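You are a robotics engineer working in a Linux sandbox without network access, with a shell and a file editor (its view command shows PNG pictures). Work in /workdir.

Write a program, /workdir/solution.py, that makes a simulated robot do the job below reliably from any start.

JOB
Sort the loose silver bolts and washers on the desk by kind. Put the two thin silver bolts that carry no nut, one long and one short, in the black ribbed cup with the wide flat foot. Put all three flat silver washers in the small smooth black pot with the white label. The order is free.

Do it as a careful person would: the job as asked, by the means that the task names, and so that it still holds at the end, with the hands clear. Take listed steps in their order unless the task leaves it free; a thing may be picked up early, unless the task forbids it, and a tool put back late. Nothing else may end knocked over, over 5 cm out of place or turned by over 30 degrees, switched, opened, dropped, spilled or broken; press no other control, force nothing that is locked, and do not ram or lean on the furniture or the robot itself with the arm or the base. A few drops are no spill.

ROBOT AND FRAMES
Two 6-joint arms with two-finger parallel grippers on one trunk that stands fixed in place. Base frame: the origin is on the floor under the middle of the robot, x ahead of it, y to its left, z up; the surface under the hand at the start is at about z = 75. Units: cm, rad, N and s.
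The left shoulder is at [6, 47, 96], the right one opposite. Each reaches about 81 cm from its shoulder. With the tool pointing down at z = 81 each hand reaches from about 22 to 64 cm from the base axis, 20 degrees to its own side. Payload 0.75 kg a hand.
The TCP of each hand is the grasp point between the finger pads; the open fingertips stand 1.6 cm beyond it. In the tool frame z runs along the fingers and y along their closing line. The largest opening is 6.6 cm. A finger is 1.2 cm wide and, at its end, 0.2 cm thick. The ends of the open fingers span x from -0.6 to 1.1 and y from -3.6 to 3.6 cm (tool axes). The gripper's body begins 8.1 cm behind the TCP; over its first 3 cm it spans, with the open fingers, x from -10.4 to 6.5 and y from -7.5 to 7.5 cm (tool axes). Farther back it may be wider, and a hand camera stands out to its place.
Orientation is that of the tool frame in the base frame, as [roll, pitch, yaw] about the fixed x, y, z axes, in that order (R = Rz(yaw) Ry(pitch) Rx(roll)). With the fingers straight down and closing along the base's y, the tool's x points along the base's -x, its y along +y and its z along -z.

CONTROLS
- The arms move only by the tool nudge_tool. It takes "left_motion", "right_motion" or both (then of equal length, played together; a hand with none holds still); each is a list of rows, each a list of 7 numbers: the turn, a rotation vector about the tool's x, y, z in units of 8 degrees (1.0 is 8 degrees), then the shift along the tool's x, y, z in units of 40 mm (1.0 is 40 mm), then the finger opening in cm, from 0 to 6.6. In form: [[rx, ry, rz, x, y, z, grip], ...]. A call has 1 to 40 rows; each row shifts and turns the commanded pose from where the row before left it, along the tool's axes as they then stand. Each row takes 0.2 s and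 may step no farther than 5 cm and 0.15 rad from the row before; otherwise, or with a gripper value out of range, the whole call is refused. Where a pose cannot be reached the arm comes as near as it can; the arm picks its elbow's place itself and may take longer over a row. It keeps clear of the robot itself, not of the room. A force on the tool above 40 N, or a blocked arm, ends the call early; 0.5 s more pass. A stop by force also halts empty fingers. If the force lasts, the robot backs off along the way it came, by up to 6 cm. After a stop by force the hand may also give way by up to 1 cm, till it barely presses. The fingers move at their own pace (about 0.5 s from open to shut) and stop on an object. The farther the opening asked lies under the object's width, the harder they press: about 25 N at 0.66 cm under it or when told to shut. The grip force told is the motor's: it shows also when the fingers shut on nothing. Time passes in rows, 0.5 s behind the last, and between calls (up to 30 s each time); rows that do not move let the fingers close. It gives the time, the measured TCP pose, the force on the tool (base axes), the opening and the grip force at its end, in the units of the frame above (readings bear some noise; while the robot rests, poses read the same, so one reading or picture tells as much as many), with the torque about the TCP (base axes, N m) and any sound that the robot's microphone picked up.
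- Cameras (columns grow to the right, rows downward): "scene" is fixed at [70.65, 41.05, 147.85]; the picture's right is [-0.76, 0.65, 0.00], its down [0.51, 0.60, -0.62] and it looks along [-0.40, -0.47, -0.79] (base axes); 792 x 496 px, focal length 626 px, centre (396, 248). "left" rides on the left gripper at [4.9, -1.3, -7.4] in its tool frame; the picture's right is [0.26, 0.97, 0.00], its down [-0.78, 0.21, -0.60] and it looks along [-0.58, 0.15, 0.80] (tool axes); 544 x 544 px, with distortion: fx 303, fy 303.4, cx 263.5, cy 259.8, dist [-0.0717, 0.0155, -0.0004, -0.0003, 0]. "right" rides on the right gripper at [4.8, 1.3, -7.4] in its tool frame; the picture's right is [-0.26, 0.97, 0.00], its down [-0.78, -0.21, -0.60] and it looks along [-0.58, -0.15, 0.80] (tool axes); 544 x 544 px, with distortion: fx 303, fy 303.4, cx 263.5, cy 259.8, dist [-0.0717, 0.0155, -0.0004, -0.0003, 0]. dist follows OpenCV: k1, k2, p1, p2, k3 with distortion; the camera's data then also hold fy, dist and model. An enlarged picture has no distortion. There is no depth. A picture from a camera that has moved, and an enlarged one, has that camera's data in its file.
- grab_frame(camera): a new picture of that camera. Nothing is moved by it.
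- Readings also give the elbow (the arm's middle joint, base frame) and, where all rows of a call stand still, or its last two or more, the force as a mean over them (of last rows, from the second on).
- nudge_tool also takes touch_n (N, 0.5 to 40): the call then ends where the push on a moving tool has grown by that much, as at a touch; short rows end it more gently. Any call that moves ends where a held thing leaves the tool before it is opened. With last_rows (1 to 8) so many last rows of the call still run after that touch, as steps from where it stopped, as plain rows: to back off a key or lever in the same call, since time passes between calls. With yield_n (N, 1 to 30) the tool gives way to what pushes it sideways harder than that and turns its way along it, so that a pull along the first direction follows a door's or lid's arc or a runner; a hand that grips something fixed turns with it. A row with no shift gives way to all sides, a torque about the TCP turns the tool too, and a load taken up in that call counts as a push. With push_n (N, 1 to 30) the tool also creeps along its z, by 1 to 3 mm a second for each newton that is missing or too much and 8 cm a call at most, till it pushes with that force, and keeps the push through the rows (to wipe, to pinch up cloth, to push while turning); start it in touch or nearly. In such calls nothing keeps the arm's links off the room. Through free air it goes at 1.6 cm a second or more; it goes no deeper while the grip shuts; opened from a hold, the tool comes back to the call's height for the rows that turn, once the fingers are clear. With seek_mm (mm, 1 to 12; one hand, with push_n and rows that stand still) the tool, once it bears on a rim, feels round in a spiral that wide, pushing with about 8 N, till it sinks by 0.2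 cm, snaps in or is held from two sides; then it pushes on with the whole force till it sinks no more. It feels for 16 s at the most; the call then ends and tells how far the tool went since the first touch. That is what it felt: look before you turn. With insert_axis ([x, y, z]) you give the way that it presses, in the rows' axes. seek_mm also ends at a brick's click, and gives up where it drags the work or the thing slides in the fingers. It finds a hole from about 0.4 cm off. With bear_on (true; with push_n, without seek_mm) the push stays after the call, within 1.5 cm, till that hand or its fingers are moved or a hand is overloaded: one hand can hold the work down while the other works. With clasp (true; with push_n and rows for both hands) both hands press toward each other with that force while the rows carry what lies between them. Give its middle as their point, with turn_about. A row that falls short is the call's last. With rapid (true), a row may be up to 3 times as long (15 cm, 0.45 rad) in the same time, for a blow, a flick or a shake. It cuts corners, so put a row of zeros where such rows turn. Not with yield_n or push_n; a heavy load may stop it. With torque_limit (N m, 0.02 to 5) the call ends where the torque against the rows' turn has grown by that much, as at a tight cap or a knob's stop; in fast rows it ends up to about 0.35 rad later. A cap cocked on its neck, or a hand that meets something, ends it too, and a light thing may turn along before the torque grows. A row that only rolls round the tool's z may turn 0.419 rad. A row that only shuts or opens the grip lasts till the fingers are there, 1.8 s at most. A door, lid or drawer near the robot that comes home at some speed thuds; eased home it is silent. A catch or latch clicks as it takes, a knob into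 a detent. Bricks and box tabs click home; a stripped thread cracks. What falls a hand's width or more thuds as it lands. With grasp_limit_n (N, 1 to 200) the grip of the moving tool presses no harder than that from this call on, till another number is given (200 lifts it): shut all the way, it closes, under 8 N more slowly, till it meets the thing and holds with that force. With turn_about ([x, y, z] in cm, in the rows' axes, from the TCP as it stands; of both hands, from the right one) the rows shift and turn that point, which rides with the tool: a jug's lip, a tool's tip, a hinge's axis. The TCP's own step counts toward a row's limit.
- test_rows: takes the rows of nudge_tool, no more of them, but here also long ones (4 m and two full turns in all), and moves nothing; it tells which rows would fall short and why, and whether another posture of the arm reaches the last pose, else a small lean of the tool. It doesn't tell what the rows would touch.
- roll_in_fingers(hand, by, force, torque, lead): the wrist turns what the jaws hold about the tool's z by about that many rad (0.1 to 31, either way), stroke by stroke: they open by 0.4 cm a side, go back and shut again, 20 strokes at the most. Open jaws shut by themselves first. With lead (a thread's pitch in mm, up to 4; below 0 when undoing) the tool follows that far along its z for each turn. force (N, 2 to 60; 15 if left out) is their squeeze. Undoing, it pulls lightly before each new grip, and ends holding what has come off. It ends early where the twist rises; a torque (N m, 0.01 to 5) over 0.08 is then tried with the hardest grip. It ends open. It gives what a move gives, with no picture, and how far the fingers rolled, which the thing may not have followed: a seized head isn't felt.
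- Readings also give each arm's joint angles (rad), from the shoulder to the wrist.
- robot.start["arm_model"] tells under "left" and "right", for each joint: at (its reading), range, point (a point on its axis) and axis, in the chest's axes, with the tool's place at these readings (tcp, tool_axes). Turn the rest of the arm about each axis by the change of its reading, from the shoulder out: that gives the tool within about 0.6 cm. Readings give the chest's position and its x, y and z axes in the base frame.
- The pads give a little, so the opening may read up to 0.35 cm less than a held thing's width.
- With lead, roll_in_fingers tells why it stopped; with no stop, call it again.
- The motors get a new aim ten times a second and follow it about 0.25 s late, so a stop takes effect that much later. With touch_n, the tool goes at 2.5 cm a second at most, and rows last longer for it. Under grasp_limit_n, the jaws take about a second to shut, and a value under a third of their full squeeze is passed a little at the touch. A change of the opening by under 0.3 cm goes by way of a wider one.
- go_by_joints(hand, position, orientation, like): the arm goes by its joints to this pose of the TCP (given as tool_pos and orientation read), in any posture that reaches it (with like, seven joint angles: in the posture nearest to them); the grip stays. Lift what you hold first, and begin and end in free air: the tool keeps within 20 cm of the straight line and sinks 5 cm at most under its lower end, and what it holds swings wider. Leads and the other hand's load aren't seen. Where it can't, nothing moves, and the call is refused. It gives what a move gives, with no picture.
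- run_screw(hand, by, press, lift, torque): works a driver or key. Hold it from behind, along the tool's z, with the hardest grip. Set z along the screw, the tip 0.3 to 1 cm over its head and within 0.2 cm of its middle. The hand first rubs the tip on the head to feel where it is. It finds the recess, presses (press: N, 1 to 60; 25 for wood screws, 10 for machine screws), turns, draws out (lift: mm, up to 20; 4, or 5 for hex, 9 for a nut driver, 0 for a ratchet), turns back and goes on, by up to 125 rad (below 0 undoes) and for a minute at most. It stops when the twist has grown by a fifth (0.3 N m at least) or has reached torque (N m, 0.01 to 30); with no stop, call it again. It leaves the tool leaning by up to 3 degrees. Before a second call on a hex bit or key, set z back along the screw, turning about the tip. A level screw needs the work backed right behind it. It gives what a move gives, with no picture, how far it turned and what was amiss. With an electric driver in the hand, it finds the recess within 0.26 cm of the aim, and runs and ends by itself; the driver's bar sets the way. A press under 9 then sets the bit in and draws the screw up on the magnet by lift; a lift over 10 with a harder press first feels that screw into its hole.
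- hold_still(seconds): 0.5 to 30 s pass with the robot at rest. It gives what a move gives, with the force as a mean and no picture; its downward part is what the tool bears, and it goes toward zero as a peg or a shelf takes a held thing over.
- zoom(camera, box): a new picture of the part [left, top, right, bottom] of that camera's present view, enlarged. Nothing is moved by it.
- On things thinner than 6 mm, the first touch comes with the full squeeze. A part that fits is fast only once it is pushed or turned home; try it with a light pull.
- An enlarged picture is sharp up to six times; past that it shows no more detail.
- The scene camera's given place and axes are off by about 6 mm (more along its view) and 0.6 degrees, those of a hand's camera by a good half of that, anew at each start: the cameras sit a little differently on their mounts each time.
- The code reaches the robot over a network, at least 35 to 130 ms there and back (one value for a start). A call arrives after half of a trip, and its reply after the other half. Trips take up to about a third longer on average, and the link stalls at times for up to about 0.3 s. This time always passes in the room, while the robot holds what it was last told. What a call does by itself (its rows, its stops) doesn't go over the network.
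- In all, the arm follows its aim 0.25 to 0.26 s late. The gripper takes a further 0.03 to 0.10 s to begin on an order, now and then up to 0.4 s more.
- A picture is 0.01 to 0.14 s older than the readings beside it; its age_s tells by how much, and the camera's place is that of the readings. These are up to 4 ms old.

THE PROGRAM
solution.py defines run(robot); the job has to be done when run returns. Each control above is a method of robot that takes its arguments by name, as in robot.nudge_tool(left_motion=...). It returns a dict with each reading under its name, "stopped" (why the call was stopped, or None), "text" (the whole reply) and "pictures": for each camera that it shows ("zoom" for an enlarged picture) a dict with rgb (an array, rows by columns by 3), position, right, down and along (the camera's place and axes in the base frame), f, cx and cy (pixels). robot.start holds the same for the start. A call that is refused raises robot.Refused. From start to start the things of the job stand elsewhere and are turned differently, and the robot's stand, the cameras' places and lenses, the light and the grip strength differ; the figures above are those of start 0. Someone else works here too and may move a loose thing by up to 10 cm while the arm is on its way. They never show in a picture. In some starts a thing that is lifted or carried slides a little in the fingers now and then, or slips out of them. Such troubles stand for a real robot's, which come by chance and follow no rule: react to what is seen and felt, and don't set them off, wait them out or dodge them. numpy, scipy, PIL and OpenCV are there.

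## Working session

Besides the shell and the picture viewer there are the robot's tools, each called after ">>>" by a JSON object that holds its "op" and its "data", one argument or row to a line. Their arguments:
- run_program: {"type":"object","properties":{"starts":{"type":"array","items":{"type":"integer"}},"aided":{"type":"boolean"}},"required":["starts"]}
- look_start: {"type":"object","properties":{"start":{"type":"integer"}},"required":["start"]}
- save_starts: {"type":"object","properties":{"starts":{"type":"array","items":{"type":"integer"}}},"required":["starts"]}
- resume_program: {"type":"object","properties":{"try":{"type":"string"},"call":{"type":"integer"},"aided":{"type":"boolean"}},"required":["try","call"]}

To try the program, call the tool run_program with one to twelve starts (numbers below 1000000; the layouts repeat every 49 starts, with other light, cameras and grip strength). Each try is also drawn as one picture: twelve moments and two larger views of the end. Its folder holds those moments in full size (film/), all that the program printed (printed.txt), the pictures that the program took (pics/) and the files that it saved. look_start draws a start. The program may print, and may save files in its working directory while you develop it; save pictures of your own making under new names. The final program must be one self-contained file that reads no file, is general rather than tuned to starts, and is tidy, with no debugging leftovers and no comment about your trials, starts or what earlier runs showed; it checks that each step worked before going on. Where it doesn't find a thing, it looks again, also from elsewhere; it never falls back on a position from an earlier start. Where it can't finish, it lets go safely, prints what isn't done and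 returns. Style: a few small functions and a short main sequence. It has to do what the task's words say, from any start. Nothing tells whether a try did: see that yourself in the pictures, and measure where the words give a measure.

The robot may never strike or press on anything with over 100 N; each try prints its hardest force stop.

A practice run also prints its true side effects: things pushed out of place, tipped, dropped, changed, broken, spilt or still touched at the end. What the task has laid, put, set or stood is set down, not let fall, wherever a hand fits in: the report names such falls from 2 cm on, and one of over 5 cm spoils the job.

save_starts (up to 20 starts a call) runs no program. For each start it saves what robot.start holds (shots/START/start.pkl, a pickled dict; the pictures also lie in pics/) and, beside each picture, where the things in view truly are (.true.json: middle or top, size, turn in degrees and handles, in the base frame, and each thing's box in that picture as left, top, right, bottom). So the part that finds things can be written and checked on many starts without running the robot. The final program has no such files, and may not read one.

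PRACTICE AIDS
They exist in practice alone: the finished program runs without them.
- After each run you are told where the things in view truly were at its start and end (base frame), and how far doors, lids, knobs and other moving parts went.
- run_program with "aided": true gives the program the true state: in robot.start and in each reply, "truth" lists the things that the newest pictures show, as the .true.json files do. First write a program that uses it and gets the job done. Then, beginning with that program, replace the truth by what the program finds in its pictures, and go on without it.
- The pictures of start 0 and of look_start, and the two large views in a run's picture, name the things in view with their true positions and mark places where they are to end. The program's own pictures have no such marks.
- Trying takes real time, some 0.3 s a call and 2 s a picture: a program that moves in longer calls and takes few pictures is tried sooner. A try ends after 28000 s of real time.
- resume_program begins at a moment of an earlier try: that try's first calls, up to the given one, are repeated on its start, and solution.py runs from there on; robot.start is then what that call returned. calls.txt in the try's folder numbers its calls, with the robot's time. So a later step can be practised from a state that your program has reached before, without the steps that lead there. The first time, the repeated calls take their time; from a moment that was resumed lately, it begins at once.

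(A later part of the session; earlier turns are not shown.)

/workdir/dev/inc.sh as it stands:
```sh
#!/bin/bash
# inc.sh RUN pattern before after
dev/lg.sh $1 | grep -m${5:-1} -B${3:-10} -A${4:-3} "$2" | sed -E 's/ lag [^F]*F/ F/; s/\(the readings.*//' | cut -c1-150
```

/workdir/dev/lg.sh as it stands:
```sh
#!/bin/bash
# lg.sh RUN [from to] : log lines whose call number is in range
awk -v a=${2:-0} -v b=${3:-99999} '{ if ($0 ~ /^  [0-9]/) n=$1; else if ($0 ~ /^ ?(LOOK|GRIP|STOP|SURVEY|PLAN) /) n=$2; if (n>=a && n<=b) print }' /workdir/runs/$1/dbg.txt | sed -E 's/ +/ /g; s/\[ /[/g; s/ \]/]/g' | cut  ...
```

```bash
cd /workdir && ls runs/027_start296; cat runs/027_start296/printed.txt; grep -n "test_rows" runs/027_start296/calls.txt | head -20 | cut -c1-400; cat src/dbg.py
```

```text
calls.txt
dbg.txt
film
film.png
log.pkl
pics
printed.txt
solution.py
Looking again: the right arm stopped in row 16 (right hand): the held thing left the tool; the commanded pose is now the measured one
Looking again: the large washer is out of reach
Looking again: the large washer is out of reach
Not done: 1 of the parts for the pot not seen going in
19:19 64.3 s test_rows
22:22 71.4 s test_rows
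48:48 116.0 s test_rows
51:51 121.7 s test_rows
84:84 203.8 s test_rows
87:87 210.4 s test_rows
115:115 265.0 s test_rows
118:118 273.0 s test_rows
145:145 325.2 s test_rows
146:146 325.3 s test_rows
147:147 325.4 s test_rows
148:148 325.5 s test_rows
149:149 325.6 s test_rows
150:150 325.8 s test_rows
151:151 325.9 s test_rows
152:152 326.0 s test_rows
153:153 326.1 s test_rows
154:154 326.2 s test_rows
155:155 326.4 s test_rows
156:156 326.5 s test_rows


# ======== development hooks
import pickle, time, traceback, builtins
np.set_printoptions(precision=2, suppress=True, linewidth=200)
LOG = []; TRUTH = {}; CALLS = [0]; SPY = False
def log(*a): builtins.print(*a, file=open('dbg.txt', 'a'))
def print(*a): builtins.print(*a); log('PRINT', *a)
def fmt(t): return '%s %s %d %.2f' % (t.kind, t.place, np.degrees(t.yaw), t.score)
class Spy:
    def __init__(s, r): s._r = r; s.start = r.start; s.Refused = r.Refused
    def __getattr__(s, n):
        def f(**k):
            if CALLS[0] > 650: raise RuntimeError("too long")
            r = getattr(s._r, n)(**k); s.last = r; CALLS[0] += 1
            if n in ('zoom', 'grab_frame'):
                LOG.append(dict(n=CALLS[0], cam=k['camera'], box=k.get('box'), pic=list(r['pictures'].values())[0], truth=r.get('truth')))
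            if r.get('stopped'): log('STOP %d' % CALLS[0], r['stopped'])
            elif n == 'nudge_tool' and any(w in r['text'] for w in ('sound', 'thud', 'short')): log('TEXT', [l for l in r['text'].split('\n') if any(w in l for w in ('sound', 'thud', 'short'))])
            return r
        return f
def wrap(owner, name, after):
    g = globals()
    if owner is None and name not in g: return
    old = getattr(owner, name) if owner else g[name]
    def new(*a, **k):
        r = old(*a, **k); after(r, *a, **k); return r
    setattr(owner, name, new) if owner else g.__setitem__(name, new)
def _mv(r, s, goal, *a, **k):
    e = between(goal, s.tip)
    log('  %d' % CALLS[0], s.side[0], 'goal', goal[:3, 3], 'lean %d' % np.degrees(lean(goal)), 'err', e[3:], np.degrees(e[:3]).round(1), 'lag', ' '.join('%s%d' % ('v^'[w], 1000 * l) for w, l in np.delete(np.c_[s.ways, s.command - s.joints].astype(object), 2, 0) for w in [int(w)]), 'F', s.robot.last[s.side + '_wrist_force'], 'w', s.width)
def spy(s, tag):
    if not SPY: return
    s.robot.zoom(camera=s.side, box=[172, 110, 352, 290]); LOG[-1]['tag'] = 'spy ' + tag
    v = View(s.robot.start['pictures']['scene']); c = np.clip(v.pixels(s.tip[:3, 3]) - [66, 41], 0, v.size - [132, 83]).astype(int)
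    s.robot.zoom(camera='scene', box=[int(x) for x in (*c, *(c + [132, 83]))]); LOG[-1]['tag'] = 'spy ' + tag
def _look(v, s, *a, **k):
    LOG[-1].update(tag='look', tip=v.tip, mount=v.mount, width=s.width, reading=s.reading)
    log(' LOOK %d' % CALLS[0], s.side, 'q %.2f A 0' % max(QS), *np.round(QS, 2), 'bias', np.degrees(s.bias[:3]), s.bias[3:], 'tip', v.tip[:3, 3]); QS.clear()
QS = []; wrap(DeskMap, '_align', lambda r, *a: QS.append(r[1]))
def _grip(r, s, o): log(' GRIP %d' % CALLS[0], o, 'w', s.width, 'f', s.robot.last[s.side + '_grip_force'], 'tip', s.tip[:3, 3]); spy(s, 'grip %.1f %.2f' % (o, s.width))
wrap(Arm, 'move', _mv); wrap(Arm, 'look', _look); wrap(Arm, 'grip', _grip)
wrap(Arm, 'touch_down', lambda r, s, *a: spy(s, 'touch'))
for n in ('sight_part', 'sight_vessel'): wrap(None, n, lambda r, s, t, *a: log(' SIGHT', fmt(r), 'moved', r.place - t.place))
wrap(None, 'measure_mount', lambda r, p, m, o: log('MOUNT', r[1], r[0][:3, 3] - m[:3, 3], o))
for n in ('survey', 'survey_by_hand'): wrap(None, n, lambda r, *a, **k: log('SURVEY %d' % CALLS[0], *['\n   ' + fmt(t) for t in r]))
wrap(None, 'plan_grasp', lambda r, s, p, *a: log(' PLAN %d' % CALLS[0], s.side, np.degrees(r)))
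wrap(None, 'pick', lambda r, s, p, *a: (log('PICKED', fmt(p)), spy(s, 'lifted')))
wrap(None, 'put_in', lambda r, s, p, *a: (log('PUT', fmt(p)), spy(s, 'put')))
_run = run
def run(robot):
    t = time.process_time()
    try: _run(Spy(robot))
    except Exception: print(traceback.format_exc())
    log('CPU', time.process_time() - t)
    pickle.dump(LOG, open('log.pkl', 'wb'))
```

```bash
cd /workdir && cat src/p1.py; cat src/p2.py
```

```text
"""Sort the two loose bolts into the ribbed cup and the three washers into the pot.

The scene camera maps the desk's wood grain and finds the things by their outlines.
The arm's readings are too rough for parts this small, so each hand matches its own
picture to that map to learn where its fingertips truly are. Lengths are in cm.
"""
from collections import Counter, namedtuple
from contextlib import suppress
from functools import cached_property
from itertools import product

import cv2
import numpy as np
from scipy.ndimage import map_coordinates
from scipy.optimize import minimize
from scipy.spatial.transform import Rotation

DESK = 75.0
WORK_AREA = np.array([[18.0, -38.5], [74.0, 38.5]])
MAP_AREA = np.array([[14.0, -56.0], [90.0, 56.0]])
MAP_CELL = 0.05
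ROUNDS, TRIES = 20, 4  # fresh looks at the desk in all, and attempts at one place
CLEAR = 0.18  # a find whose score has this margin is beyond doubt
SPREAD = np.array([0.05, 0.05, 0.05, 1.0, 1.0, 0.7])  # usual error of a read pose: turn, then shift

Thing = namedtuple("Thing", "kind place yaw score", defaults=(0.0, 0.0))


# ---------------------------------------------------------------- geometry

def turn(vector):
    return Rotation.from_rotvec(vector).as_matrix()


def frame(axes, origin):
    return np.block([[axes, np.reshape(origin, (3, 1))], [np.zeros(3), 1.0]])


def offset(pose, change):
    """The pose turned in place by change[:3] and shifted by change[3:], in base axes."""
    return frame(turn(change[:3]) @ pose[:3, :3], pose[:3, 3] + change[3:])


def between(start, end):
    """The change for which offset(start, change) is end."""
    spin = Rotation.from_matrix(end[:3, :3] @ start[:3, :3].T).as_rotvec()
    return np.r_[spin, end[:3, 3] - start[:3, 3]]


def transform(pose, points):
    return points @ pose[:3, :3].T + pose[:3, 3]


def apart(one, other):
    """Distance as seen from above."""
    return np.linalg.norm((one - other)[..., :2], axis=-1)


# ---------------------------------------------------------------- shapes

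def turned(*profile, sides=40):
    """Corners of a convex body of revolution, from (radius, height) pairs."""
    angles = np.arange(sides) * 2 * np.pi / sides
    return np.array([[r * np.cos(a), r * np.sin(a), z] for r, z in profile for a in angles])


# pieces: convex bodies; outline, inside, around: what the edges, and the cues within and around
# them, add to a fit's score; sure: the least score to be believed; holes: inner outlines.
Kind = namedtuple("Kind", "pieces outline inside around sure holes", defaults=[()])


def washer(radius, bore, height):
    return Kind([turned((radius, 0), (radius, height))], 0.8, dict(grey=0.3, tint=-0.15),
                dict(grey=-0.3, detail=-0.2, busy=-0.25), 0.46, [turned((bore, height))])


def bolt(length):
    lying = frame(turn([0, 0.2 / length, 0])[:, [1, 2, 0]], [0.2 - length / 2, 0, 0.5])
    head, shank = turned((0.575, -0.4), (0.575, 0), sides=6), turned((0.29, 0), (0.29, length), sides=16)
    return Kind([transform(lying, head), transform(lying, shank)], 0.8,
                dict(detail=0.2, busy=0.15, tint=-0.3, dark=-0.25), dict(grey=-0.4, detail=-0.2, busy=-0.15), 0.39)


def post(nut, shank, height, **colour):
    """A bolt that stands on its head and carries a nut."""
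    return Kind([turned((nut, 0), (nut, 0.47 * height)), turned((shank, 0), (shank, height))],
                0.7, dict(detail=0.2, busy=0.15, dark=-0.1, **colour), dict(busy=-0.35), 0.55)


def vessel(*pieces):
    return Kind(pieces, 0.7, dict(dark=0.3, tint=-0.4), dict(dark=-0.3), 0.56)


def finger(side, length):
    """Corners of a finger's last stretch, from the middle of its tip's gripping edge."""
    return np.array([[x, side * y, -s] for s in (0, length)
                     for x in (-0.49 - 0.4 * s, 0.49 + 0.21 * s) for y in (0.09 * s, 0.13 + 0.465 * s)])


KINDS = {
    "small washer": washer(0.9, 0.32, 0.16),
    "large washer": washer(1.2, 0.42, 0.2),
    "short bolt": bolt(2.0),
    "long bolt": bolt(3.0),
    "thin post": post(0.72, 0.4, 3.5, tint=0.1, grey=-0.4),
    "thick post": post(0.94, 0.5, 4.3, grey=0.05),
    "spanner ring": washer(1.0, 0.72, 0.6),
    "pot": vessel(turned((1.9, 0), (2.4, 0.4), (2.6, 1.2), (2.75, 3.5))),
    "cup": vessel(turned((3.55, 0), (3.55, 0.3)), turned((2.95, 0.3), (2.9, 2.4))),
}
WASHERS, BOLTS = ("small washer", "large washer"), ("short bolt", "long bolt")
VESSELS, POSTS = ("pot", "cup"), ("thin post", "thick post")
HOME = dict.fromkeys(WASHERS, "pot") | dict.fromkeys(BOLTS, "cup")
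SMALL = [kind for kind in KINDS if kind not in VESSELS]


def extent(kind):
    """The radius and the height of a thing of this kind."""
    corners = np.vstack(KINDS[kind].pieces)
    return apart(corners, 0).max(), corners[:, 2].max()


# ---------------------------------------------------------------- pictures

def blur(image, sigma):
    return cv2.GaussianBlur(image.astype(np.float32), (0, 0), sigma)


def grow(mask, radius):
    size = 2 * int(round(radius)) + 1
    return cv2.dilate(mask.astype(np.uint8), cv2.getStructuringElement(cv2.MORPH_ELLIPSE, (size, size))) > 0


def ramp(image, low, high):
    return np.clip((image - low) / (high - low), 0, 1).astype(np.float32)


def open_ground(marks):
    """The wide stretches of a picture that are free of these marks."""
    _, labels, stats, _ = cv2.connectedComponentsWithStats(np.uint8(~grow(marks, 1)), connectivity=4)
    return grow((stats[:, cv2.CC_STAT_AREA] > 0.03 * marks.size)[labels] & (labels > 0), 2)


def local_mean(image, mask, size):
    """The mean of the masked pixels around each pixel."""
    total, weight = (cv2.blur(cv2.blur(np.float32(a), (size, size)), (size, size)) for a in (image * mask, mask))
    return (total + 1e-3 * np.median(image[mask])) / (weight + 1e-3)


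class View:
    """A picture with its camera's pose."""

    def __init__(self, picture, pose=None):
        self.picture, self.rgb = picture, picture["rgb"].astype(np.float32)
        axes = Rotation.from_matrix(np.c_[picture["right"], picture["down"], picture["along"]]).as_matrix()
        self.pose = frame(axes, picture["position"]) if pose is None else pose
        self.focal = np.array([picture["f"], picture.get("fy", picture["f"])])
        self.centre = np.array([picture["cx"], picture["cy"]]) - 0.5
        self.size, self.hidden = np.array(self.rgb.shape[1::-1]), np.zeros(self.rgb.shape[:2], bool)

    @property
    def eye(self):
        return self.pose[:3, 3]

    def _bulge(self, xy):
        k1, k2 = self.picture.get("dist", (0, 0))[:2]
        r2 = np.minimum((xy ** 2).sum(-1, keepdims=True), 4)
        return 1 + k1 * r2 + k2 * r2 ** 2

    def pixels(self, points):
        seen = (points - self.eye) @ self.pose[:3, :3]
        xy = seen[..., :2] / np.maximum(seen[..., 2:], 0.05)
        return self.centre + self.focal * xy * self._bulge(xy)

    def rays(self, pixels):
        xy = bent = (pixels - self.centre) / self.focal
        for _ in range(5):
            xy = bent / self._bulge(xy)
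        return xy @ self.pose[:3, :2].T + self.pose[:3, 2]

    def on_desk(self, rays):
        return self.eye + rays * (DESK - self.eye[2]) / np.minimum(rays[..., 2:], -1e-3)

    def scale(self, place):
        """Pixels to a cm at that place."""
        return self.focal[0] / np.linalg.norm(place - self.eye)

    def shows(self, pixels, beyond=0):
        return ((pixels >= -beyond) & (pixels <= self.size - 1 + beyond)).all(-1)

    def sees(self, pieces):
        """Whether these bodies lie wholly in the picture and are hardly hidden."""
        pixels = self.pixels(np.vstack(pieces))
        return self.shows(pixels, -3).all() and self.hidden[tuple(pixels.astype(int).T[::-1])].mean() < 0.2

    def covered(self, pieces):
        """The pixels that these convex bodies cover."""
        return silhouette([self.pixels(piece).clip(-2 * self.size, 3 * self.size) for piece in pieces], self.size) > 0

    def blackness(self, pieces):
        """The share of these bodies' pixels that is black or hidden."""
        return (np.maximum(self.cues["dark"], self.hidden) * share(self.covered(pieces))).sum()

    def hide(self, pieces, border):
        self.hidden |= grow(self.covered(pieces), border)
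        for cue in self.cues.values():
            cue[self.hidden] = 0

    @cached_property
    def cues(self):
        """Per pixel: the direction of edges (as cos and sin of twice the angle), and how it differs from wood."""
        log = np.log(self.rgb + 20)
        light = log.mean(-1)
        detail = np.sqrt(blur((blur(light, 0.7) - blur(light, 1.5)) ** 2, 1))
        bright = light >= np.percentile(light, 90) - 0.7
        detail /= np.median(detail[bright]) + 3e-4
        wood = bright & (detail < 2)
        du, dv = (cv2.Sobel(blur(log, 1), cv2.CV_32F, *order, scale=1 / 8) for order in ((1, 0), (0, 1)))
        power = (du ** 2 + dv ** 2).mean(-1)
        power += 6 * np.median(power[wood]) + 0.007 ** 2
        hues = [blur(log @ np.float32(mix), 1) for mix in ((-1, 0, 1), (-0.2, 0.4, -0.2))]
        light, blue, green = (image - local_mean(image, wood, 71) for image in [light] + hues)
        dark, tint = ramp(-light, 0.7, 1.1), ramp(np.maximum(-blur(blue, 1.5), blur(green, 1.5)), 0.01, 0.07)
        return dict(cos=(du ** 2 - dv ** 2).mean(-1) / power, sin=(2 * du * dv).mean(-1) / power,
                    grey=ramp(blue, 0.015, 0.075) * (1 - dark), tint=tint,
                    detail=ramp(detail, 2, 6), dark=dark, busy=1 - np.float32(open_ground((detail > 3) | (dark > 0.5))))


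def crop(image, corner, size):
    """The part of the image from corner (column, row) on, with zeros beyond its border."""
    return cv2.warpAffine(image, np.c_[np.eye(2), -np.asarray(corner, float)], tuple(map(int, size)),
                          flags=cv2.INTER_NEAREST)


def share(weights):
    return weights / (weights.sum() + 1e-9)


def silhouette(pieces, size):
    """A smooth mask of convex pieces given in pixels."""
    mask = np.zeros(4 * size[::-1], np.uint8)
    for piece in pieces:
        cv2.fillConvexPoly(mask, cv2.convexHull(np.rint(4 * piece + 1.5).astype(np.int32)), 255)
    return cv2.resize(mask, None, fx=0.25, fy=0.25, interpolation=cv2.INTER_AREA) / 255


def stencil(view, kind, pose):
    """The weights of the cues round this kind at this pose, and the corner from which they apply."""
    pieces = [view.pixels(transform(pose, piece)).clip(-view.size / 2, 1.5 * view.size) for piece in kind.pieces]
    scale = min(view.scale(pose[:3, 3]), 60)
    gap, band = 2 + 0.1 * scale, 3 + 0.45 * scale
    corner = np.floor(np.vstack(pieces).min(0) - band).astype(int)
    size = np.ceil(np.vstack(pieces).max(0) + band).astype(int) + 1 - corner
    body = silhouette([piece - corner for piece in pieces], size)
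    away = cv2.distanceTransform((body < 0.5).astype(np.uint8), cv2.DIST_L2, 3)
    spread = np.linalg.norm(np.indices(body.shape).T - size / 2, axis=-1).T
    around = ((away > gap) & (away < band)) * spread ** 2  # beyond its ends counts most
    holes = silhouette([view.pixels(transform(pose, hole)) - corner for hole in kind.holes], size)
    dv, du = np.gradient(blur(body - 1.6 * holes, 0.6))
    slope, angle = np.hypot(du, dv), 2 * np.arctan2(dv, du)
    cos, sin = np.cos(angle), np.sin(angle)
    slope /= 1.05 * slope.sum() + cos * (cos * slope).sum() + sin * (sin * slope).sum() + 1e-9  # so do the ends
    weights = Counter(cos=kind.outline * cos * share(slope), sin=kind.outline * sin * share(slope))
    for area, cues in ((body - holes, kind.inside), (around, kind.around)):
        weights.update({name: weight * share(area) for name, weight in cues.items()})
    return weights, corner, size


def slide(view, kind, pose, reach):
    """Scores of the kind's stencil at all shifts up to reach pixels; the middle one is no shift."""
    weights, corner, size = stencil(view, kind, pose)
    patches = {name: crop(view.cues[name], corner - reach, size + 2 * reach) for name in weights}
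    return sum(cv2.matchTemplate(patches[name], np.float32(weights[name]), cv2.TM_CCORR) for name in weights)


def match(view, kind, pose, reach):
    """The best score within reach pixels of the pose, and the ray to the origin's place there."""
    _, score, _, peak = cv2.minMaxLoc(slide(view, kind, pose, reach))
    return score, view.rays(view.pixels(pose[:3, 3]) + peak - reach)


def refit(view, thing, reach, swing=0.26):
    """The thing fitted to the picture within reach of its place and swing of its yaw."""
    for step in (0.26, 0.08, 0.025):
        pixels = int(reach * view.scale(thing.place)) + 2
        yaws = thing.yaw + np.arange(-swing, swing + 1e-6, step) if thing.kind in BOLTS else [0.0]
        fits = [(*match(view, KINDS[thing.kind], frame(turn([0, 0, yaw]), thing.place), pixels), yaw) for yaw in yaws]
        score, ray, yaw = max(fits, key=lambda fit: fit[0])
        thing, reach, swing = Thing(thing.kind, view.on_desk(ray), yaw, score), min(reach, 0.6), 0.62 * step
        if score < 0.2:
            break
    return thing


def within(area, points):
    return ((points[..., :2] >= area[0]) & (points[..., :2] <= area[1])).all(-1)


def margin(thing):
    return thing.score - KINDS[thing.kind].sure


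def best(things):
    return max(things, key=lambda thing: thing.score)


def bodies(thing):
    return [transform(frame(turn([0, 0, thing.yaw]), thing.place), piece) for piece in KINDS[thing.kind].pieces]


def identify(view, part, reach):
    """The best fit near the part, among the kinds that look like it and either way round."""
    guesses = product(BOLTS, (0, np.pi)) if part.kind in BOLTS else product(WASHERS, (0,))
    return best(refit(view, Thing(kind, part.place, part.yaw + flip), reach) for kind, flip in guesses)


def alone(view, thing):
    """Whether there is open desk all round the thing, so that it is no piece of something larger."""
    body = view.covered(bodies(thing))
    _, labels = cv2.connectedComponents(np.uint8(view.cues["busy"]) | body)
    far = cv2.distanceTransform(np.uint8(~body), cv2.DIST_L2, 3) > 2.5 * view.scale(thing.place)
    return not np.isin(labels[body], labels[far]).any()


def judge(views, thing):
    """The thing with its mean score in the views that show it; a black bolt doesn't count."""
    pieces, darkest = bodies(thing), 0.38 if thing.kind in BOLTS else 0.8
    scores = [refit(view, thing, 0.3, 0).score - 0.1 * (thing.kind in HOME and not alone(view, thing))
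              for view in views
              if view.sees(pieces) and view.scale(thing.place) > 8 and view.blackness(pieces) < darkest]
    return thing._replace(score=np.mean(scores or [0]))


def find_vessels(views):
    """The pot and the cup that together fit best; fewer where they don't show."""
    places = np.array([[x, y, DESK] for x, y in product(*(np.arange(*span, 7) + 3.5 for span in WORK_AREA.T))])
    fits = [refit(view, Thing(kind, place), 5) for view in views
            for kind, place in product(VESSELS, places[view.shows(view.pixels(places), 40)])]
    fits = [fit for fit in fits if margin(fit) > 0]
    pairs = [[one, other] for one, other in product(fits, fits)
             if one.kind < other.kind and apart(one.place, other.place) > 4]
    return max(pairs + [[fit] for fit in fits], key=lambda found: sum(map(margin, found)), default=[])


def spots(view):
    """Places on the open desk where edges of all directions meet."""
    edges = np.dstack([view.cues["cos"], view.cues["sin"]]) * view.cues["detail"][..., None]
    mixed = blur(np.linalg.norm(edges, axis=-1), 10) - np.linalg.norm(blur(edges, 10), axis=-1)
    peaks = (mixed >= cv2.dilate(mixed, np.ones((25, 25)))) & (mixed > 0.07) & (blur(view.cues["busy"], 35) < 0.65)
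    places = view.on_desk(view.rays(np.argwhere(peaks)[:, ::-1]))
    return [place for place in places if within(WORK_AREA, place) and view.scale(place) > 9]


def find_small(views, vessels):
    """Each small thing outside the vessels, once; what a better fit covers can't be a second thing."""
    def claim(thing):
        for view in views:
            view.hide(bodies(thing), 4)

    for vessel in vessels:
        claim(vessel)
    fits = [(refit(view, Thing(kind, place), 0.9 + 0.6 * max(extent(kind)), np.pi), view)
            for view in views for place, kind in product(spots(view), SMALL)]
    fits = [(judge(views, fit), view) for fit, view in fits if margin(fit) > 0]
    found = []
    for fit, view in sorted(fits, key=lambda pair: -pair[0].score):
        if margin(fit) > 0 and view.sees(bodies(fit)) and all(apart(fit.place, other.place) > 1.3 for other in found):
            found.append(fit)
            claim(fit)
    return found


# ---------------------------------------------------------------- where a hand truly is

def fingers(opening, length):
    """The corners of both fingers, from the point between their tips."""
    return [finger(side, length) + [0, side * opening / 2, 0] for side in (-1, 1)]


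class HandView(View):
    """A hand camera's picture; tip is the pose of the point between the fingertips."""

    def __init__(self, picture, tip, mount, opening):
        super().__init__(picture, mount)
        self.hide(fingers(opening, 5), 4)
        self.mount = mount
        self.put(tip)

    def put(self, tip):
        self.tip, self.pose = tip, tip @ self.mount

    def effect(self, points):
        """How many map cells each desk point shifts by for each unit of SPREAD, and of the map's skew."""
        rays, away = points - self.eye, points - self.tip[:3, 3]
        moves = [np.cross(change[:3], away) + change[3:] for change in np.diag(SPREAD)]
        shifts = [(move - rays * move[:, 2:] / rays[:, 2:])[:, :2] for move in moves]
        return np.stack(shifts + [0.01 * away[:, 1::-1], [0, 0.01] * away[:, :2]], -1) / MAP_CELL


def measure_mount(picture, mount, opening):
    """The camera's true pose on the hand, from the fingertips in its picture, and whether they showed."""
    tips = [np.array([0, side * opening / 2, 0]) for side in (-1, 1)]
    shapes = [Kind([finger(side, 2.5)], 0.7, dict(dark=0.3), {}, 0.5) for side in (-1, 1)]
    view = View(picture, mount)
    for reach in (80, 8):
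        scores, rays = zip(*(match(view, shape, frame(np.eye(3), tip), reach) for shape, tip in zip(shapes, tips)))
        across = [np.eye(3) - np.outer(ray, ray) / (ray @ ray) for ray in rays]
        view.pose = frame(mount[:3, :3], np.linalg.solve(sum(across), across[0] @ tips[0] + across[1] @ tips[1]))
    miss = np.linalg.norm(across[0] @ (tips[0] - view.eye))
    return (view.pose, True) if min(scores) > shapes[0].sure and miss < 0.1 else (mount, False)


def wood_grain(view):
    """The grain in a view, laid out in map cells: first cell, desk points, grain, valid cells."""
    far = np.sqrt(view.focal[0] * max(view.eye[2] - DESK, 1) / 7)
    border = view.on_desk(view.rays(np.array(list(product((0, 0.5, 1), repeat=2))) * view.size))[:, :2]
    border = border.clip(view.eye[:2] - far, view.eye[:2] + far).clip(*MAP_AREA)
    first, last = ((np.array([border.min(0), border.max(0)]) - MAP_AREA[0]) / MAP_CELL).astype(int)
    cells = np.moveaxis(np.mgrid[first[0]:last[0] + 1, first[1]:last[1] + 1], 0, -1)
    points = np.insert(MAP_AREA[0] + cells * MAP_CELL, 2, DESK, axis=-1)
    pixels = view.pixels(points).astype(np.float32)
    log = np.log(view.rgb + 5) @ np.float32([0.2, 0.3, 0.5])
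    light = cv2.remap(log, pixels, None, cv2.INTER_LINEAR, borderMode=cv2.BORDER_REPLICATE)
    seen = view.shows(pixels) & (np.linalg.norm(points - view.eye, axis=-1) < far)
    edges = np.abs(blur(light, 1) - blur(light, 2.5)) > 0.025
    valid = ~grow(~seen | edges | (light < np.percentile(log, 90) - 0.9), 6)
    grain = (cv2.GaussianBlur(light, (0, 0), sigmaX=2.0, sigmaY=1.1) - blur(light, 4)) * valid
    strength = np.sqrt(blur(grain ** 2, 10) / (blur(valid, 10) + 1e-3) + 0.002 ** 2)
    return first, points, grain / strength, valid


class DeskMap:
    """The desk's wood grain as seen from straight above."""

    def __init__(self):
        shape = (np.ptp(MAP_AREA, axis=0) / MAP_CELL).astype(int) + 2
        self.grain, self.known = np.zeros(shape, np.float32), np.zeros(shape, np.uint8)

    def add(self, view):
        first, _, grain, valid = wood_grain(view)
        window = tuple(slice(start, start + size) for start, size in zip(first, grain.shape))
        new = valid & (self.known[window] == 0)
        self.grain[window][new], self.known[window][new] = grain[new], 1

    def bare(self, place):
        """The share of the desk round the place that has shown as bare wood."""
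        return crop(self.known, ((place[:2] - 3 - MAP_AREA[0]) / MAP_CELL)[::-1], [6 / MAP_CELL] * 2).mean()

    def locate(self, view):
        """Move a hand's view to where its grain agrees with the map; False if it does nowhere."""
        guess, fits = view.tip, []
        for yaw in (0, -0.07, 0.07):
            view.put(offset(guess, np.array([0, 0, yaw, 0, 0, 0])))
            for _ in range(3):
                change, quality = self._align(view)
                view.put(offset(view.tip, change[:6] * SPREAD))
                fits.append((quality, view.tip))
                if quality < 0.25 or np.abs(change[:6]).max() < 0.3:
                    break
            quality, tip = max(fits, key=lambda fit: fit[0])
            if quality > 0.6:
                break
        view.put(tip if quality > 0.45 else guess)
        return quality > 0.45

    def _align(self, view):
        first, points, grain, valid = wood_grain(view)
        valid &= crop(self.known, first[::-1], grain.shape[::-1]) > 0
        if valid.sum() * MAP_CELL ** 2 < 40:
            return np.zeros(8), 0.0
        change = self._vote(view, first, points[::2, ::2], grain[::2, ::2], valid[::2, ::2])
        stride = valid.sum() // 9000
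        return self._polish(view, change, points[valid][::stride], grain[valid][::stride])

    def _vote(self, view, first, points, grain, valid, size=32, reach=36):
        """Slide patches of the view over the map; the change of pose that suits most of them."""
        corners = [(i, j) for i, j in product(*(range(0, length - size, 24) for length in grain.shape))
                   if valid[i:i + size, j:j + size].mean() > 0.4]
        if len(corners) < 5:
            return np.zeros(8)
        under = crop(self.grain, first[::-1] - 2 * reach, 2 * np.add(grain.shape[::-1], 2 * reach))[::2, ::2]
        wide = size + 2 * reach
        scores = np.array([cv2.matchTemplate(under[i:i + wide, j:j + wide], grain[i:i + size, j:j + size],
                                             cv2.TM_CCORR) for i, j in corners]) / size ** 2
        peaks = np.array([np.unravel_index(score.argmax(), score.shape) for score in scores]) - reach
        effect = view.effect(points[tuple(np.transpose(corners) + size // 2)]) / 2

        def votes(changes):
            i, j = (np.rint(changes @ effect.transpose(1, 2, 0)).astype(int) + reach).clip(0, 2 * reach)
            return scores[np.arange(len(corners)), i, j].mean(1) - 0.001 * (changes ** 2).sum(1)

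        trusted = effect * [[1.7], [0.05]]  # a peak is sharp across the grain and vague along it
        random, odds = np.random.default_rng(0), np.maximum(scores.max((1, 2)), 1e-3) ** 3
        drawn = random.choice(len(corners), (3000, 5), p=odds / odds.sum())
        changes = np.linalg.solve(np.einsum("nki,nkj->nij", trusted, effect)[drawn].sum(1) + np.eye(8),
                                  np.einsum("nki,nk->ni", trusted, peaks)[drawn].sum(1)[..., None])[..., 0]
        changes[0] = 0
        for _ in range(25):
            kept = changes[np.argsort(-votes(changes))[:150]]
            one, two, three = random.choice(kept, (3, 450))
            changes = np.vstack([kept, one + 0.5 * (two - three)])
        return changes[0]

    def _polish(self, view, change, points, grain):
        """The change of pose refined on all of the grain, and how well that then correlates."""
        cells, effect = (points[:, :2] - MAP_AREA[0]) / MAP_CELL, view.effect(points)

        def mapped(change, aside=0.0):
            return map_coordinates(self.grain, (cells + effect @ change + aside).T, order=1, output=float)

        def cost(change):
            ahead, behind = grain * [[mapped(change, way * unit) for unit in np.eye(2)] for way in (0.5, -0.5)]
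            slope = np.einsum("kn,nki->i", ahead - behind, effect) / len(grain)
            return 3e-4 * change @ change - (ahead + behind).mean() / 2, 6e-4 * change - slope

        change = minimize(cost, change, jac=True, method="L-BFGS-B", options={"maxfun": 50, "maxls": 5}).x
        return change, np.corrcoef(mapped(change), grain)[0, 1]
```

```bash
cd /workdir && dev/inc.sh 027_start296 "out of reach" 8 25 2; echo ------; dev/inc.sh 027_start345 "out of reach" 8 25 1; cat runs/027_start345/printed.txt; cat runs/026_start296/printed.txt
```

```text
 138 l goal [49.01 4.78 76.83] lean 13 err [-0.15 -0.03 -0.06] [0.5 0.4 -0.1] F [-1.5, 1.2, 4.6] w 0.5
 GRIP 139 1.5 w 1.49 f 0.1 tip [48.81 4.74 76.76]
 GRIP 140 1.1400000000000001 w 1.09 f 0.1 tip [48.89 4.82 76.76]
 141 l goal [48.65 5.05 78.23] lean 13 err [-0.14 0.1 -0.53] [0.1 0.3 0.] F [18.5, -19.8, -7.2] w 1.09
 142 l goal [48.51 5.15 82.5] lean 12 err [-0.13 0.11 -0.4] [-0. 0.3 -0.1] F [-3.5, 2.1, -8.6] w 1.09
PUT cup [48.95 4.86 75.] 0 0.91
 143 l goal [16.74 20.37 102.2] lean 1 err [0.06 0.15 0.21] [-1.3 -0.9 0.2] F [6.2, -11.2, 3.2] w 1.09
 GRIP 144 3.5999999999999996 w 3.57 f 0.1 tip [16.76 -19.32 102.77]
PRINT Looking again: the large washer is out of reach
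SURVEY 191 
 cup [48.95 4.86 75.] 0 0.90 
 pot [42.71 -18.11 75.] 0 0.71 
 thick post [49.78 -34.06 75.] 0 0.82 
 thin post [46.17 -28.28 75.] 0 0.82 
 large washer [21.69 3.28 75.] 0 0.76 
 spanner ring [50.72 -17.96 75.] 0 0.71 
 short bolt [22.51 8.38 75.] -129 0.60
 GRIP 192 1.7999999999999998 w 1.81 f 0.0 tip [16.65 20.84 102.4]
 PLAN 197 left [-65. 6.88]
 198 l goal [22.33 8.37 82.5] lean 6 err [0.09 0.05 0.33] [-0.6 -0.6 0.2] F [-6.9, 14.0, 1.3] w 1.81
 LOOK 199 left q 0.72 A 0 0.72 bias [-0.82 0.25 0.7] [-0.12 0.52 0.2] tip [22.55 8.57 82.82]
 SIGHT short bolt [22.5 8.1 75.] -130 0.48 moved [-0.02 -0.29 0.]
 PLAN 203 left [-65. 6.88]
 204 l goal [22.31 8.09 77.13] lean 6 err [0.12 0.2 0.34] [-0.2 -0.6 -0.1] F [-4.1, 11.7, 3.8] w 1.81
 205 l goal [22.31 8.09 77.13] lean 6 err [0.05 0.04 0.05] [-0.3 -0.3 0.] F [-4.7, 13.9, 3.4] w 1.81
 LOOK 206 left q 0.78 A 0 0.78 bias [-0.99 0.45 0.5] [-0.25 0.46 0.27] tip [22.22 8.07 77.25]
 SIGHT short bolt [22.55 8.47 75.] -127 0.49 moved [0.06 0.37 0.]
 207 l goal [22.37 8.45 75.83] lean 6 err [-0.1 0.35 -0.13] [-0. 0.1 -0.1] F [2.4, -5.0, 5.3] w 1.81
 208 l goal [22.37 8.45 75.83] lean 6 err [0.14 -0.14 -0.05] [0.1 -0.2 -0.] F [-5.6, 14.8, 3.8] w 1.81
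 209 l goal [22.37 8.45 75.38] lean 6 err [0.06 0.09 -0.05] [0.1 -0.3 0.1] F [2.9, -4.2, 5.0] w 1.81
 210 l goal [22.37 8.45 75.23] lean 6 err [-0.04 0.08 0.03] [0. -0.1 -0.2] F [-5.9, 11.5, 2.8] w 1.81
 211 l goal [22.37 8.45 75.08] lean 6 err [-0.01 -0.1 0.21] [-0.4 -0.1 -0.4] F [-2.7, 5.5, 5.1] w 1.81
 212 l goal [22.37 8.45 74.93] lean 6 err [-0.02 -0.08 0.28] [-0.3 -0.1 0.2] F [-2.2, 4.7, 8.3] w 1.74
 213 l goal [22.37 8.45 74.78] lean 6 err [0.01 -0.06 0.42] [-0.2 -0.2 0.1] F [-2.4, 8.6, 11.3] w 1.72
--
 228 l goal [49.03 4.82 76.72] lean 13 err [-0.12 -0.03 0.05] [0.1 -0.2 -0.2] F [-10.1, 11.3, 3.3] w 0.5
 GRIP 229 1.5 w 1.49 f 0.0 tip [48.88 4.77 76.82]
 GRIP 230 1.1400000000000001 w 1.09 f 0.0 tip [48.96 4.85 76.82]
 231 l goal [48.7 5.09 78.28] lean 13 err [0. -0.08 -0.21] [-0. 0.2 -0.3] F [19.8, -20.0, -5.7] w 1.09
 232 l goal [48.7 5.01 82.5] lean 13 err [-0.07 0.04 -0.27] [-0.1 -0.1 -0.3] F [-1.8, 2.7, -8.7] w 1.09
PUT cup [48.95 4.86 75.] 0 0.90
 233 l goal [16.7 20.42 102.05] lean 1 err [0.13 0.09 0.63] [-1.5 -1.1 0.2] F [5.3, -12.1, 4.3] w 1.09
 GRIP 234 3.5999999999999996 w 3.57 f 0.0 tip [16.69 -19.37 102.82]
PRINT Looking again: the large washer is out of reach
SURVEY 281 
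 cup [48.83 4.82 75.] 0 0.89 
 pot [42.71 -18.11 75.] 0 0.70 
 thick post [49.78 -34.06 75.] 0 0.82 
 thin post [46.17 -28.28 75.] 0 0.82 
 large washer [21.69 3.28 75.] 0 0.76 
 spanner ring [50.72 -17.96 75.] 0 0.71
 GRIP 282 6.5 w 6.49 f 0.0 tip [16.7 20.81 102.75]
 283 l goal [21. 6. 89.] lean 0 err [0.3 0.13 0.02] [0.1 -0.2 0.3] F [-5.7, 15.8, -1.0] w 6.49
 LOOK 284 left q 0.57 A 0 0.57 0.56 0.57 0.57 0.56 bias [-1.38 0.04 0.72] [-0.2 0.55 -0.04] tip [21.4 6.25 89.05]
 285 l goal [21. 16. 89.] lean 0 err [0.09 -0.29 0.61] [-0.7 -0.7 -0.4] F [6.6, -13.5, 0.1] w 6.49
 LOOK 286 left q 0.56 A 0 0.56 0.55 0.55 0.55 0.55 bias [-1.02 0.05 0.61] [-0.05 0.46 -0.08] tip [21.25 15.63 89.67]
 287 l goal [21. 26. 89.] lean 0 err [0.1 -0.2 0.58] [-0.9 -0.9 -0.5] F [6.7, -11.7, -0.5] w 6.49
 LOOK 288 left q 0.57 A 0 0.57 0.55 0.56 0.56 0.55 bias [-1.21 -0.02 0.68] [0.13 0.53 -0.07] tip [21.28 25.87 89.7]
 289 l goal [36. 6. 89.] lean 0 err [0.2 -0.04 -0.09] [-0. -0.3 -0.4] F [-13.7, 17.9, -3.1] w 6.49
 LOOK 290 left q 0.61 A 0 0.61 0.6 bias [-1.14 0.1 0.86] [-0.24 0.54 0.03] tip [35.83 5.97 89.12]
 291 l goal [36. 16. 89.] lean 0 err [0.07 -0.27 0.48] [-0.5 -0.5 -0.2] F [12.5, -14.4, -1.6] w 6.49
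 LOOK 292 left q 0.58 A 0 0.57 0.58 0.58 0.58 0.57 bias [-0.92 -0.01 0.43] [-0.04 0.43 -0.1] tip [36.27 15.62 89.47]
 293 l goal [36. 26. 89.] lean 0 err [0.02 -0.23 0.56] [-0.4 -0.7 -0.3] F [11.6, -10.1, 0.0] w 6.49
 LOOK 294 left q 0.55 A 0 0.54 0.55 0.54 0.55 0.54 bias [-0.78 -0.1 0.67] [0.16 0.41 -0.18] tip [36.23 25.75 89.59]
 295 l goal [51. 6. 89.] lean 18 err [0.2 -0.08 -0.28] [-0. -0. 0.1] F [-20.4, 19.6, -3.9] w 6.49
 LOOK 296 left q 0.56 A 0 0.56 0.55 0.55 0.56 0.54 0.54 bias [-1.36 0.17 0.55] [-0.3 0.43 -0.05] tip [50.73 5.94 88.96]
 297 l goal [51. 16. 89.] lean 3 err [0.12 -0.21 -0.08] [-0.2 -0.3 -0.1] F [1.3, -2.2, -6.1] w 6.49
 LOOK 298 left q 0.39 A 0 0.37 0.38 0.39 0.39 0.38 bias [-1.36 0.17 0.55] [-0.3 0.43 -0.05] tip [51.12 15.79 88.92]
 299 l goal [51. 26. 89.] lean 0 err [-0.1 -0.17 -0.02] [-0.4 0.1 -0.4] F [21.2, -11.5, 0.9] w 6.49
------
 small washer [36.38 -12.15 75.] 0 0.85 
 thin post [46.84 -29.32 75.] 0 0.84 
 small washer [31.91 -1.33 75.] 0 0.80 
 spanner ring [51.35 -18.67 75.] 0 0.71 
 thick post [50.47 -35.24 75.] 0 0.69 
 long bolt [41.86 11.29 75.] 12 0.67 
 short bolt [21.71 7.13 75.] -130 0.61
 GRIP 18 3.5999999999999996 w 3.57 f 0.1 tip [16.94 -20.32 102.49]
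PRINT Looking again: the large washer is out of reach
SURVEY 65 
 pot [42.98 -19.35 75.] 0 0.72 
 large washer [21.13 2.11 75.] 0 0.86 
 small washer [36.38 -12.15 75.] 0 0.85 
 thin post [46.84 -29.32 75.] 0 0.84 
 small washer [31.91 -1.33 75.] 0 0.81 
 spanner ring [51.35 -18.67 75.] 0 0.71 
 thick post [50.47 -35.24 75.] 0 0.70 
 long bolt [41.86 11.29 75.] 12 0.65 
 short bolt [21.71 7.2 75.] -132 0.61
 GRIP 66 3.0 w 3.02 f 0.1 tip [16.82 -20.35 102.58]
 PLAN 67 right [-50. 0.]
 68 r goal [36.28 -12.26 82.5] lean 0 err [0.16 0.06 0.12] [0.2 -0.1 0.1] F [-10.0, -11.1, 1.7] w 3.02
 LOOK 69 right q 0.57 A 0 0.55 0.56 0.56 0.57 0.55 0.56 bias [-0.87 -1.1 1.76] [-0.01 -0.38 0.18] tip [36.43 -12.58 82.81]
 SIGHT small washer [36.43 -12.16 75.] 0 0.72 moved [0.05 -0.01 0.]
 PLAN 70 right [-50. 0.]
 71 r goal [36.33 -12.28 77.] lean 0 err [0.19 0.07 0.1] [0. -0.3 -0.2] F [1.5, 2.6, 5.0] w 3.02
 LOOK 72 right q 0.60 A 0 0.59 0.6 0.6 bias [-0.76 -0.96 2.24] [-0.06 -0.37 0.13] tip [36.46 -12.19 77.05]
 SIGHT small washer [36.39 -12.15 75.] 0 0.80 moved [-0.04 0.01 0.]
 73 r goal [36.29 -12.26 75.7] lean 0 err [0.13 -0.08 0.14] [0.2 0.1 -0.3] F [1.4, 3.0, 5.5] w 3.02
 74 r goal [36.29 -12.26 75.25] lean 0 err [-0.25 -0.06 0.07] [-0.5 0.3 0.2] F [-3.6, -5.3, 7.6] w 3.01
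 75 r goal [36.29 -12.26 75.1] lean 0 err [-0.23 -0.04 0.17] [-0.4 0.2 0.4] F [-7.4, -7.0, 11.1] w 2.97
 76 r goal [36.29 -12.26 74.95] lean 0 err [-0.2 -0.01 0.37] [-0.3 0.1 0.4] F [-10.0, -8.4, 13.6] w 2.95
 77 r goal [36.29 -12.26 74.8] lean 0 err [-0.2 -0.01 0.52] [-0.3 0.1 0.5] F [-10.5, -9.9, 17.1] w 2.94
 GRIP 79 1.4 w 1.68 f 9.8 tip [36.11 -12.15 74.98]
Looking again: the large washer is out of reach
Looking again: the large washer is out of reach
Not done: 1 of the parts for the pot not seen going in
Looking again: the small washer is not in the fingers
Looking again: the large washer is not where it was seen
Looking again: the large washer is not where it was seen
Not done: 1 of the parts for the pot not seen going in
```

View /workdir/runs/027_start296/film.png

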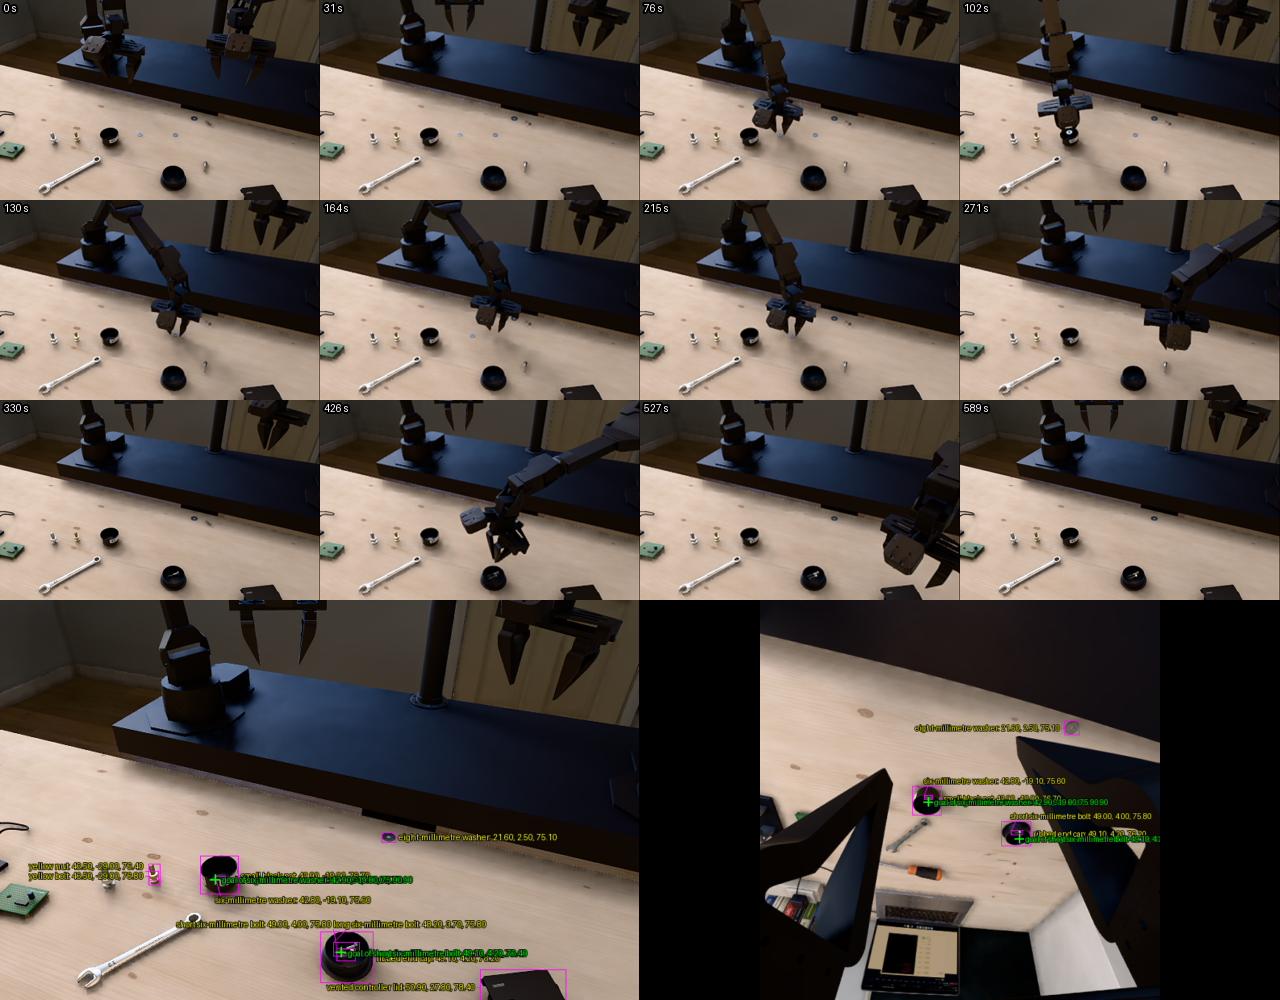

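```bash
cd /workdir && dev/inc.sh 026_start296 "not where it was seen" 12 3 2; diff <(sed -n '1,/development hooks/p' runs/026_start296/solution.py) dev/sol.py
```

```text
 136 l goal [48.96 5.06 78.27] lean 13 err [0.12 -0.1 -0.26] [0.1 0.1 0.] F [17.8, -18.5, -6.5] w 1.09
 137 l goal [49.07 4.96 82.5] lean 13 err [0.01 0.07 -0.51] [0.3 0.1 0.1] F [0.9, -0.7, -6.6] w 1.09
PUT cup [48.95 4.86 75.] 0 0.91
 138 l goal [16.74 20.36 102.14] lean 1 err [-0.05 0.1 0.39] [-1.6 -0.8 0.1] F [6.8, -11.4, 3.6] w 1.09
 GRIP 139 3.5999999999999996 w 3.57 f 0.1 tip [16.63 -19.37 102.87]
 PLAN 140 right [-70. 0.]
 141 r goal [21.65 3.13 82.5] lean 0 err [0.32 -0.1 -0.35] [-0.7 -0.6 0.2] F [-5.8, -18.9, 0.2] w 3.57
 LOOK 142 right q 0.73 A 0 0.72 0.73 bias [-0.44 -1.69 0.21] [0.13 1.01 -0.31] tip [22.35 3.28 82.04]
 SIGHT large washer [21.7 3.33 75.] 0 0.51 moved [0.01 0.05 0.]
 PLAN 143 right [-70. 0.]
 144 r goal [21.66 3.18 77.] lean 0 err [0.23 -0.09 -0.3] [-0.7 -0.8 -0.] F [0.9, 2.5, 5.3] w 3.57
 LOOK 145 right q 0.75 A 0 0.75 bias [-0.5 -1.83 0.13] [0.2 0.88 -0.37] tip [21.96 2.97 76.8]
PRINT Looking again: the large washer is not where it was seen
 146 r goal [21.96 2.97 82.5] lean 1 err [-0.02 0.06 -0.31] [-0.4 -0. -0.] F [0.0, -1.6, -8.0] w 3.57
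 147 r goal [17.2 -19.12 101.63] lean 1 err [-0.1 -0.12 0.23] [0.5 -1. 0.5] F [3.0, 10.9, 1.5] w 3.57
SURVEY 154 
--
 190 l goal [48.84 4.98 78.3] lean 13 err [-0.2 0.12 -0.69] [0.6 0.3 -0.2] F [19.3, -20.4, -7.4] w 1.2
 191 l goal [48.64 5.09 82.5] lean 12 err [-0.06 0.13 -0.66] [0.5 0. -0.4] F [-2.3, 3.8, -8.1] w 1.2
PUT cup [48.95 4.86 75.] 0 0.90
 192 l goal [16.69 20.32 102.3] lean 1 err [-0.14 0.17 0.24] [-0.8 -0.7 0.2] F [5.5, -12.1, 3.5] w 1.2
 GRIP 193 3.5999999999999996 w 3.57 f 0.1 tip [17.02 -19.57 102.14]
 PLAN 194 right [-70. 0.]
 195 r goal [21.65 3.13 82.5] lean 0 err [-0.01 -0.2 0.05] [-0.2 -0. 0.1] F [-4.5, -15.4, 2.7] w 3.57
 LOOK 196 right q 0.72 A 0 0.72 bias [-0.62 -1.8 0.48] [0.1 0.86 -0.45] tip [21.54 2.91 82.63]
 SIGHT large washer [21.63 3.23 75.] 0 0.50 moved [-0.07 -0.04 0.]
 PLAN 197 right [-70. 0.]
 198 r goal [21.58 3.09 77.] lean 0 err [-0.07 -0.05 -0.02] [-0.2 -0.1 -0.2] F [0.3, 3.8, 5.9] w 3.57
 LOOK 199 right q 0.76 A 0 0.76 0.76 bias [-0.51 -1.55 0.4] [0.12 0.82 -0.39] tip [21.53 3. 77.2]
PRINT Looking again: the large washer is not where it was seen
 200 r goal [21.53 3. 82.5] lean 0 err [0.29 -0.1 -0.26] [-0.4 -0.4 0.2] F [0.6, -1.1, -7.8] w 3.57
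 201 r goal [17.12 -19.18 101.61] lean 1 err [-0.08 -0.07 0.2] [0.5 -1. 0.4] F [5.1, 10.4, 1.2] w 3.57
SURVEY 208 
199a200,203
>     def blackness(self, pieces):
>         """The share of these bodies' pixels that is black or hidden."""
>         return (np.maximum(self.cues["dark"], self.hidden) * share(self.covered(pieces))).sum()
> 
325,326c329,330
<               for view in views if view.sees(pieces) and view.scale(thing.place) > 8
<               and view.cues["dark"][view.covered(pieces)].mean() < darkest]
---
>               for view in views
>               if view.sees(pieces) and view.scale(thing.place) > 8 and view.blackness(pieces) < darkest]
753c757
<     """The part as a hand's camera now sees it."""
---
>     """The part as a hand's camera now sees it, or as last seen if something black is in the way."""
755,757c759,763
<     if seen.score < 0.32 or apart(seen.place, part.place) > 1.4:
<         raise Unfit(f"the {part.kind} is not where it was seen")
<     return seen
---
>     if seen.score > 0.32 and apart(seen.place, part.place) < 1.4:
>         return seen
>     if view.blackness(bodies(part)) > 0.15:
>         return part
>     raise Unfit(f"the {part.kind} is not where it was seen")
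774c780
<     if seen.score < 0.4 or apart(seen.place, vessel.place) > 2:
---
>     if seen.score < 0.34 or apart(seen.place, vessel.place) > 2:
1027,1029d1032
< 
< 
< # ======== development hooks
```

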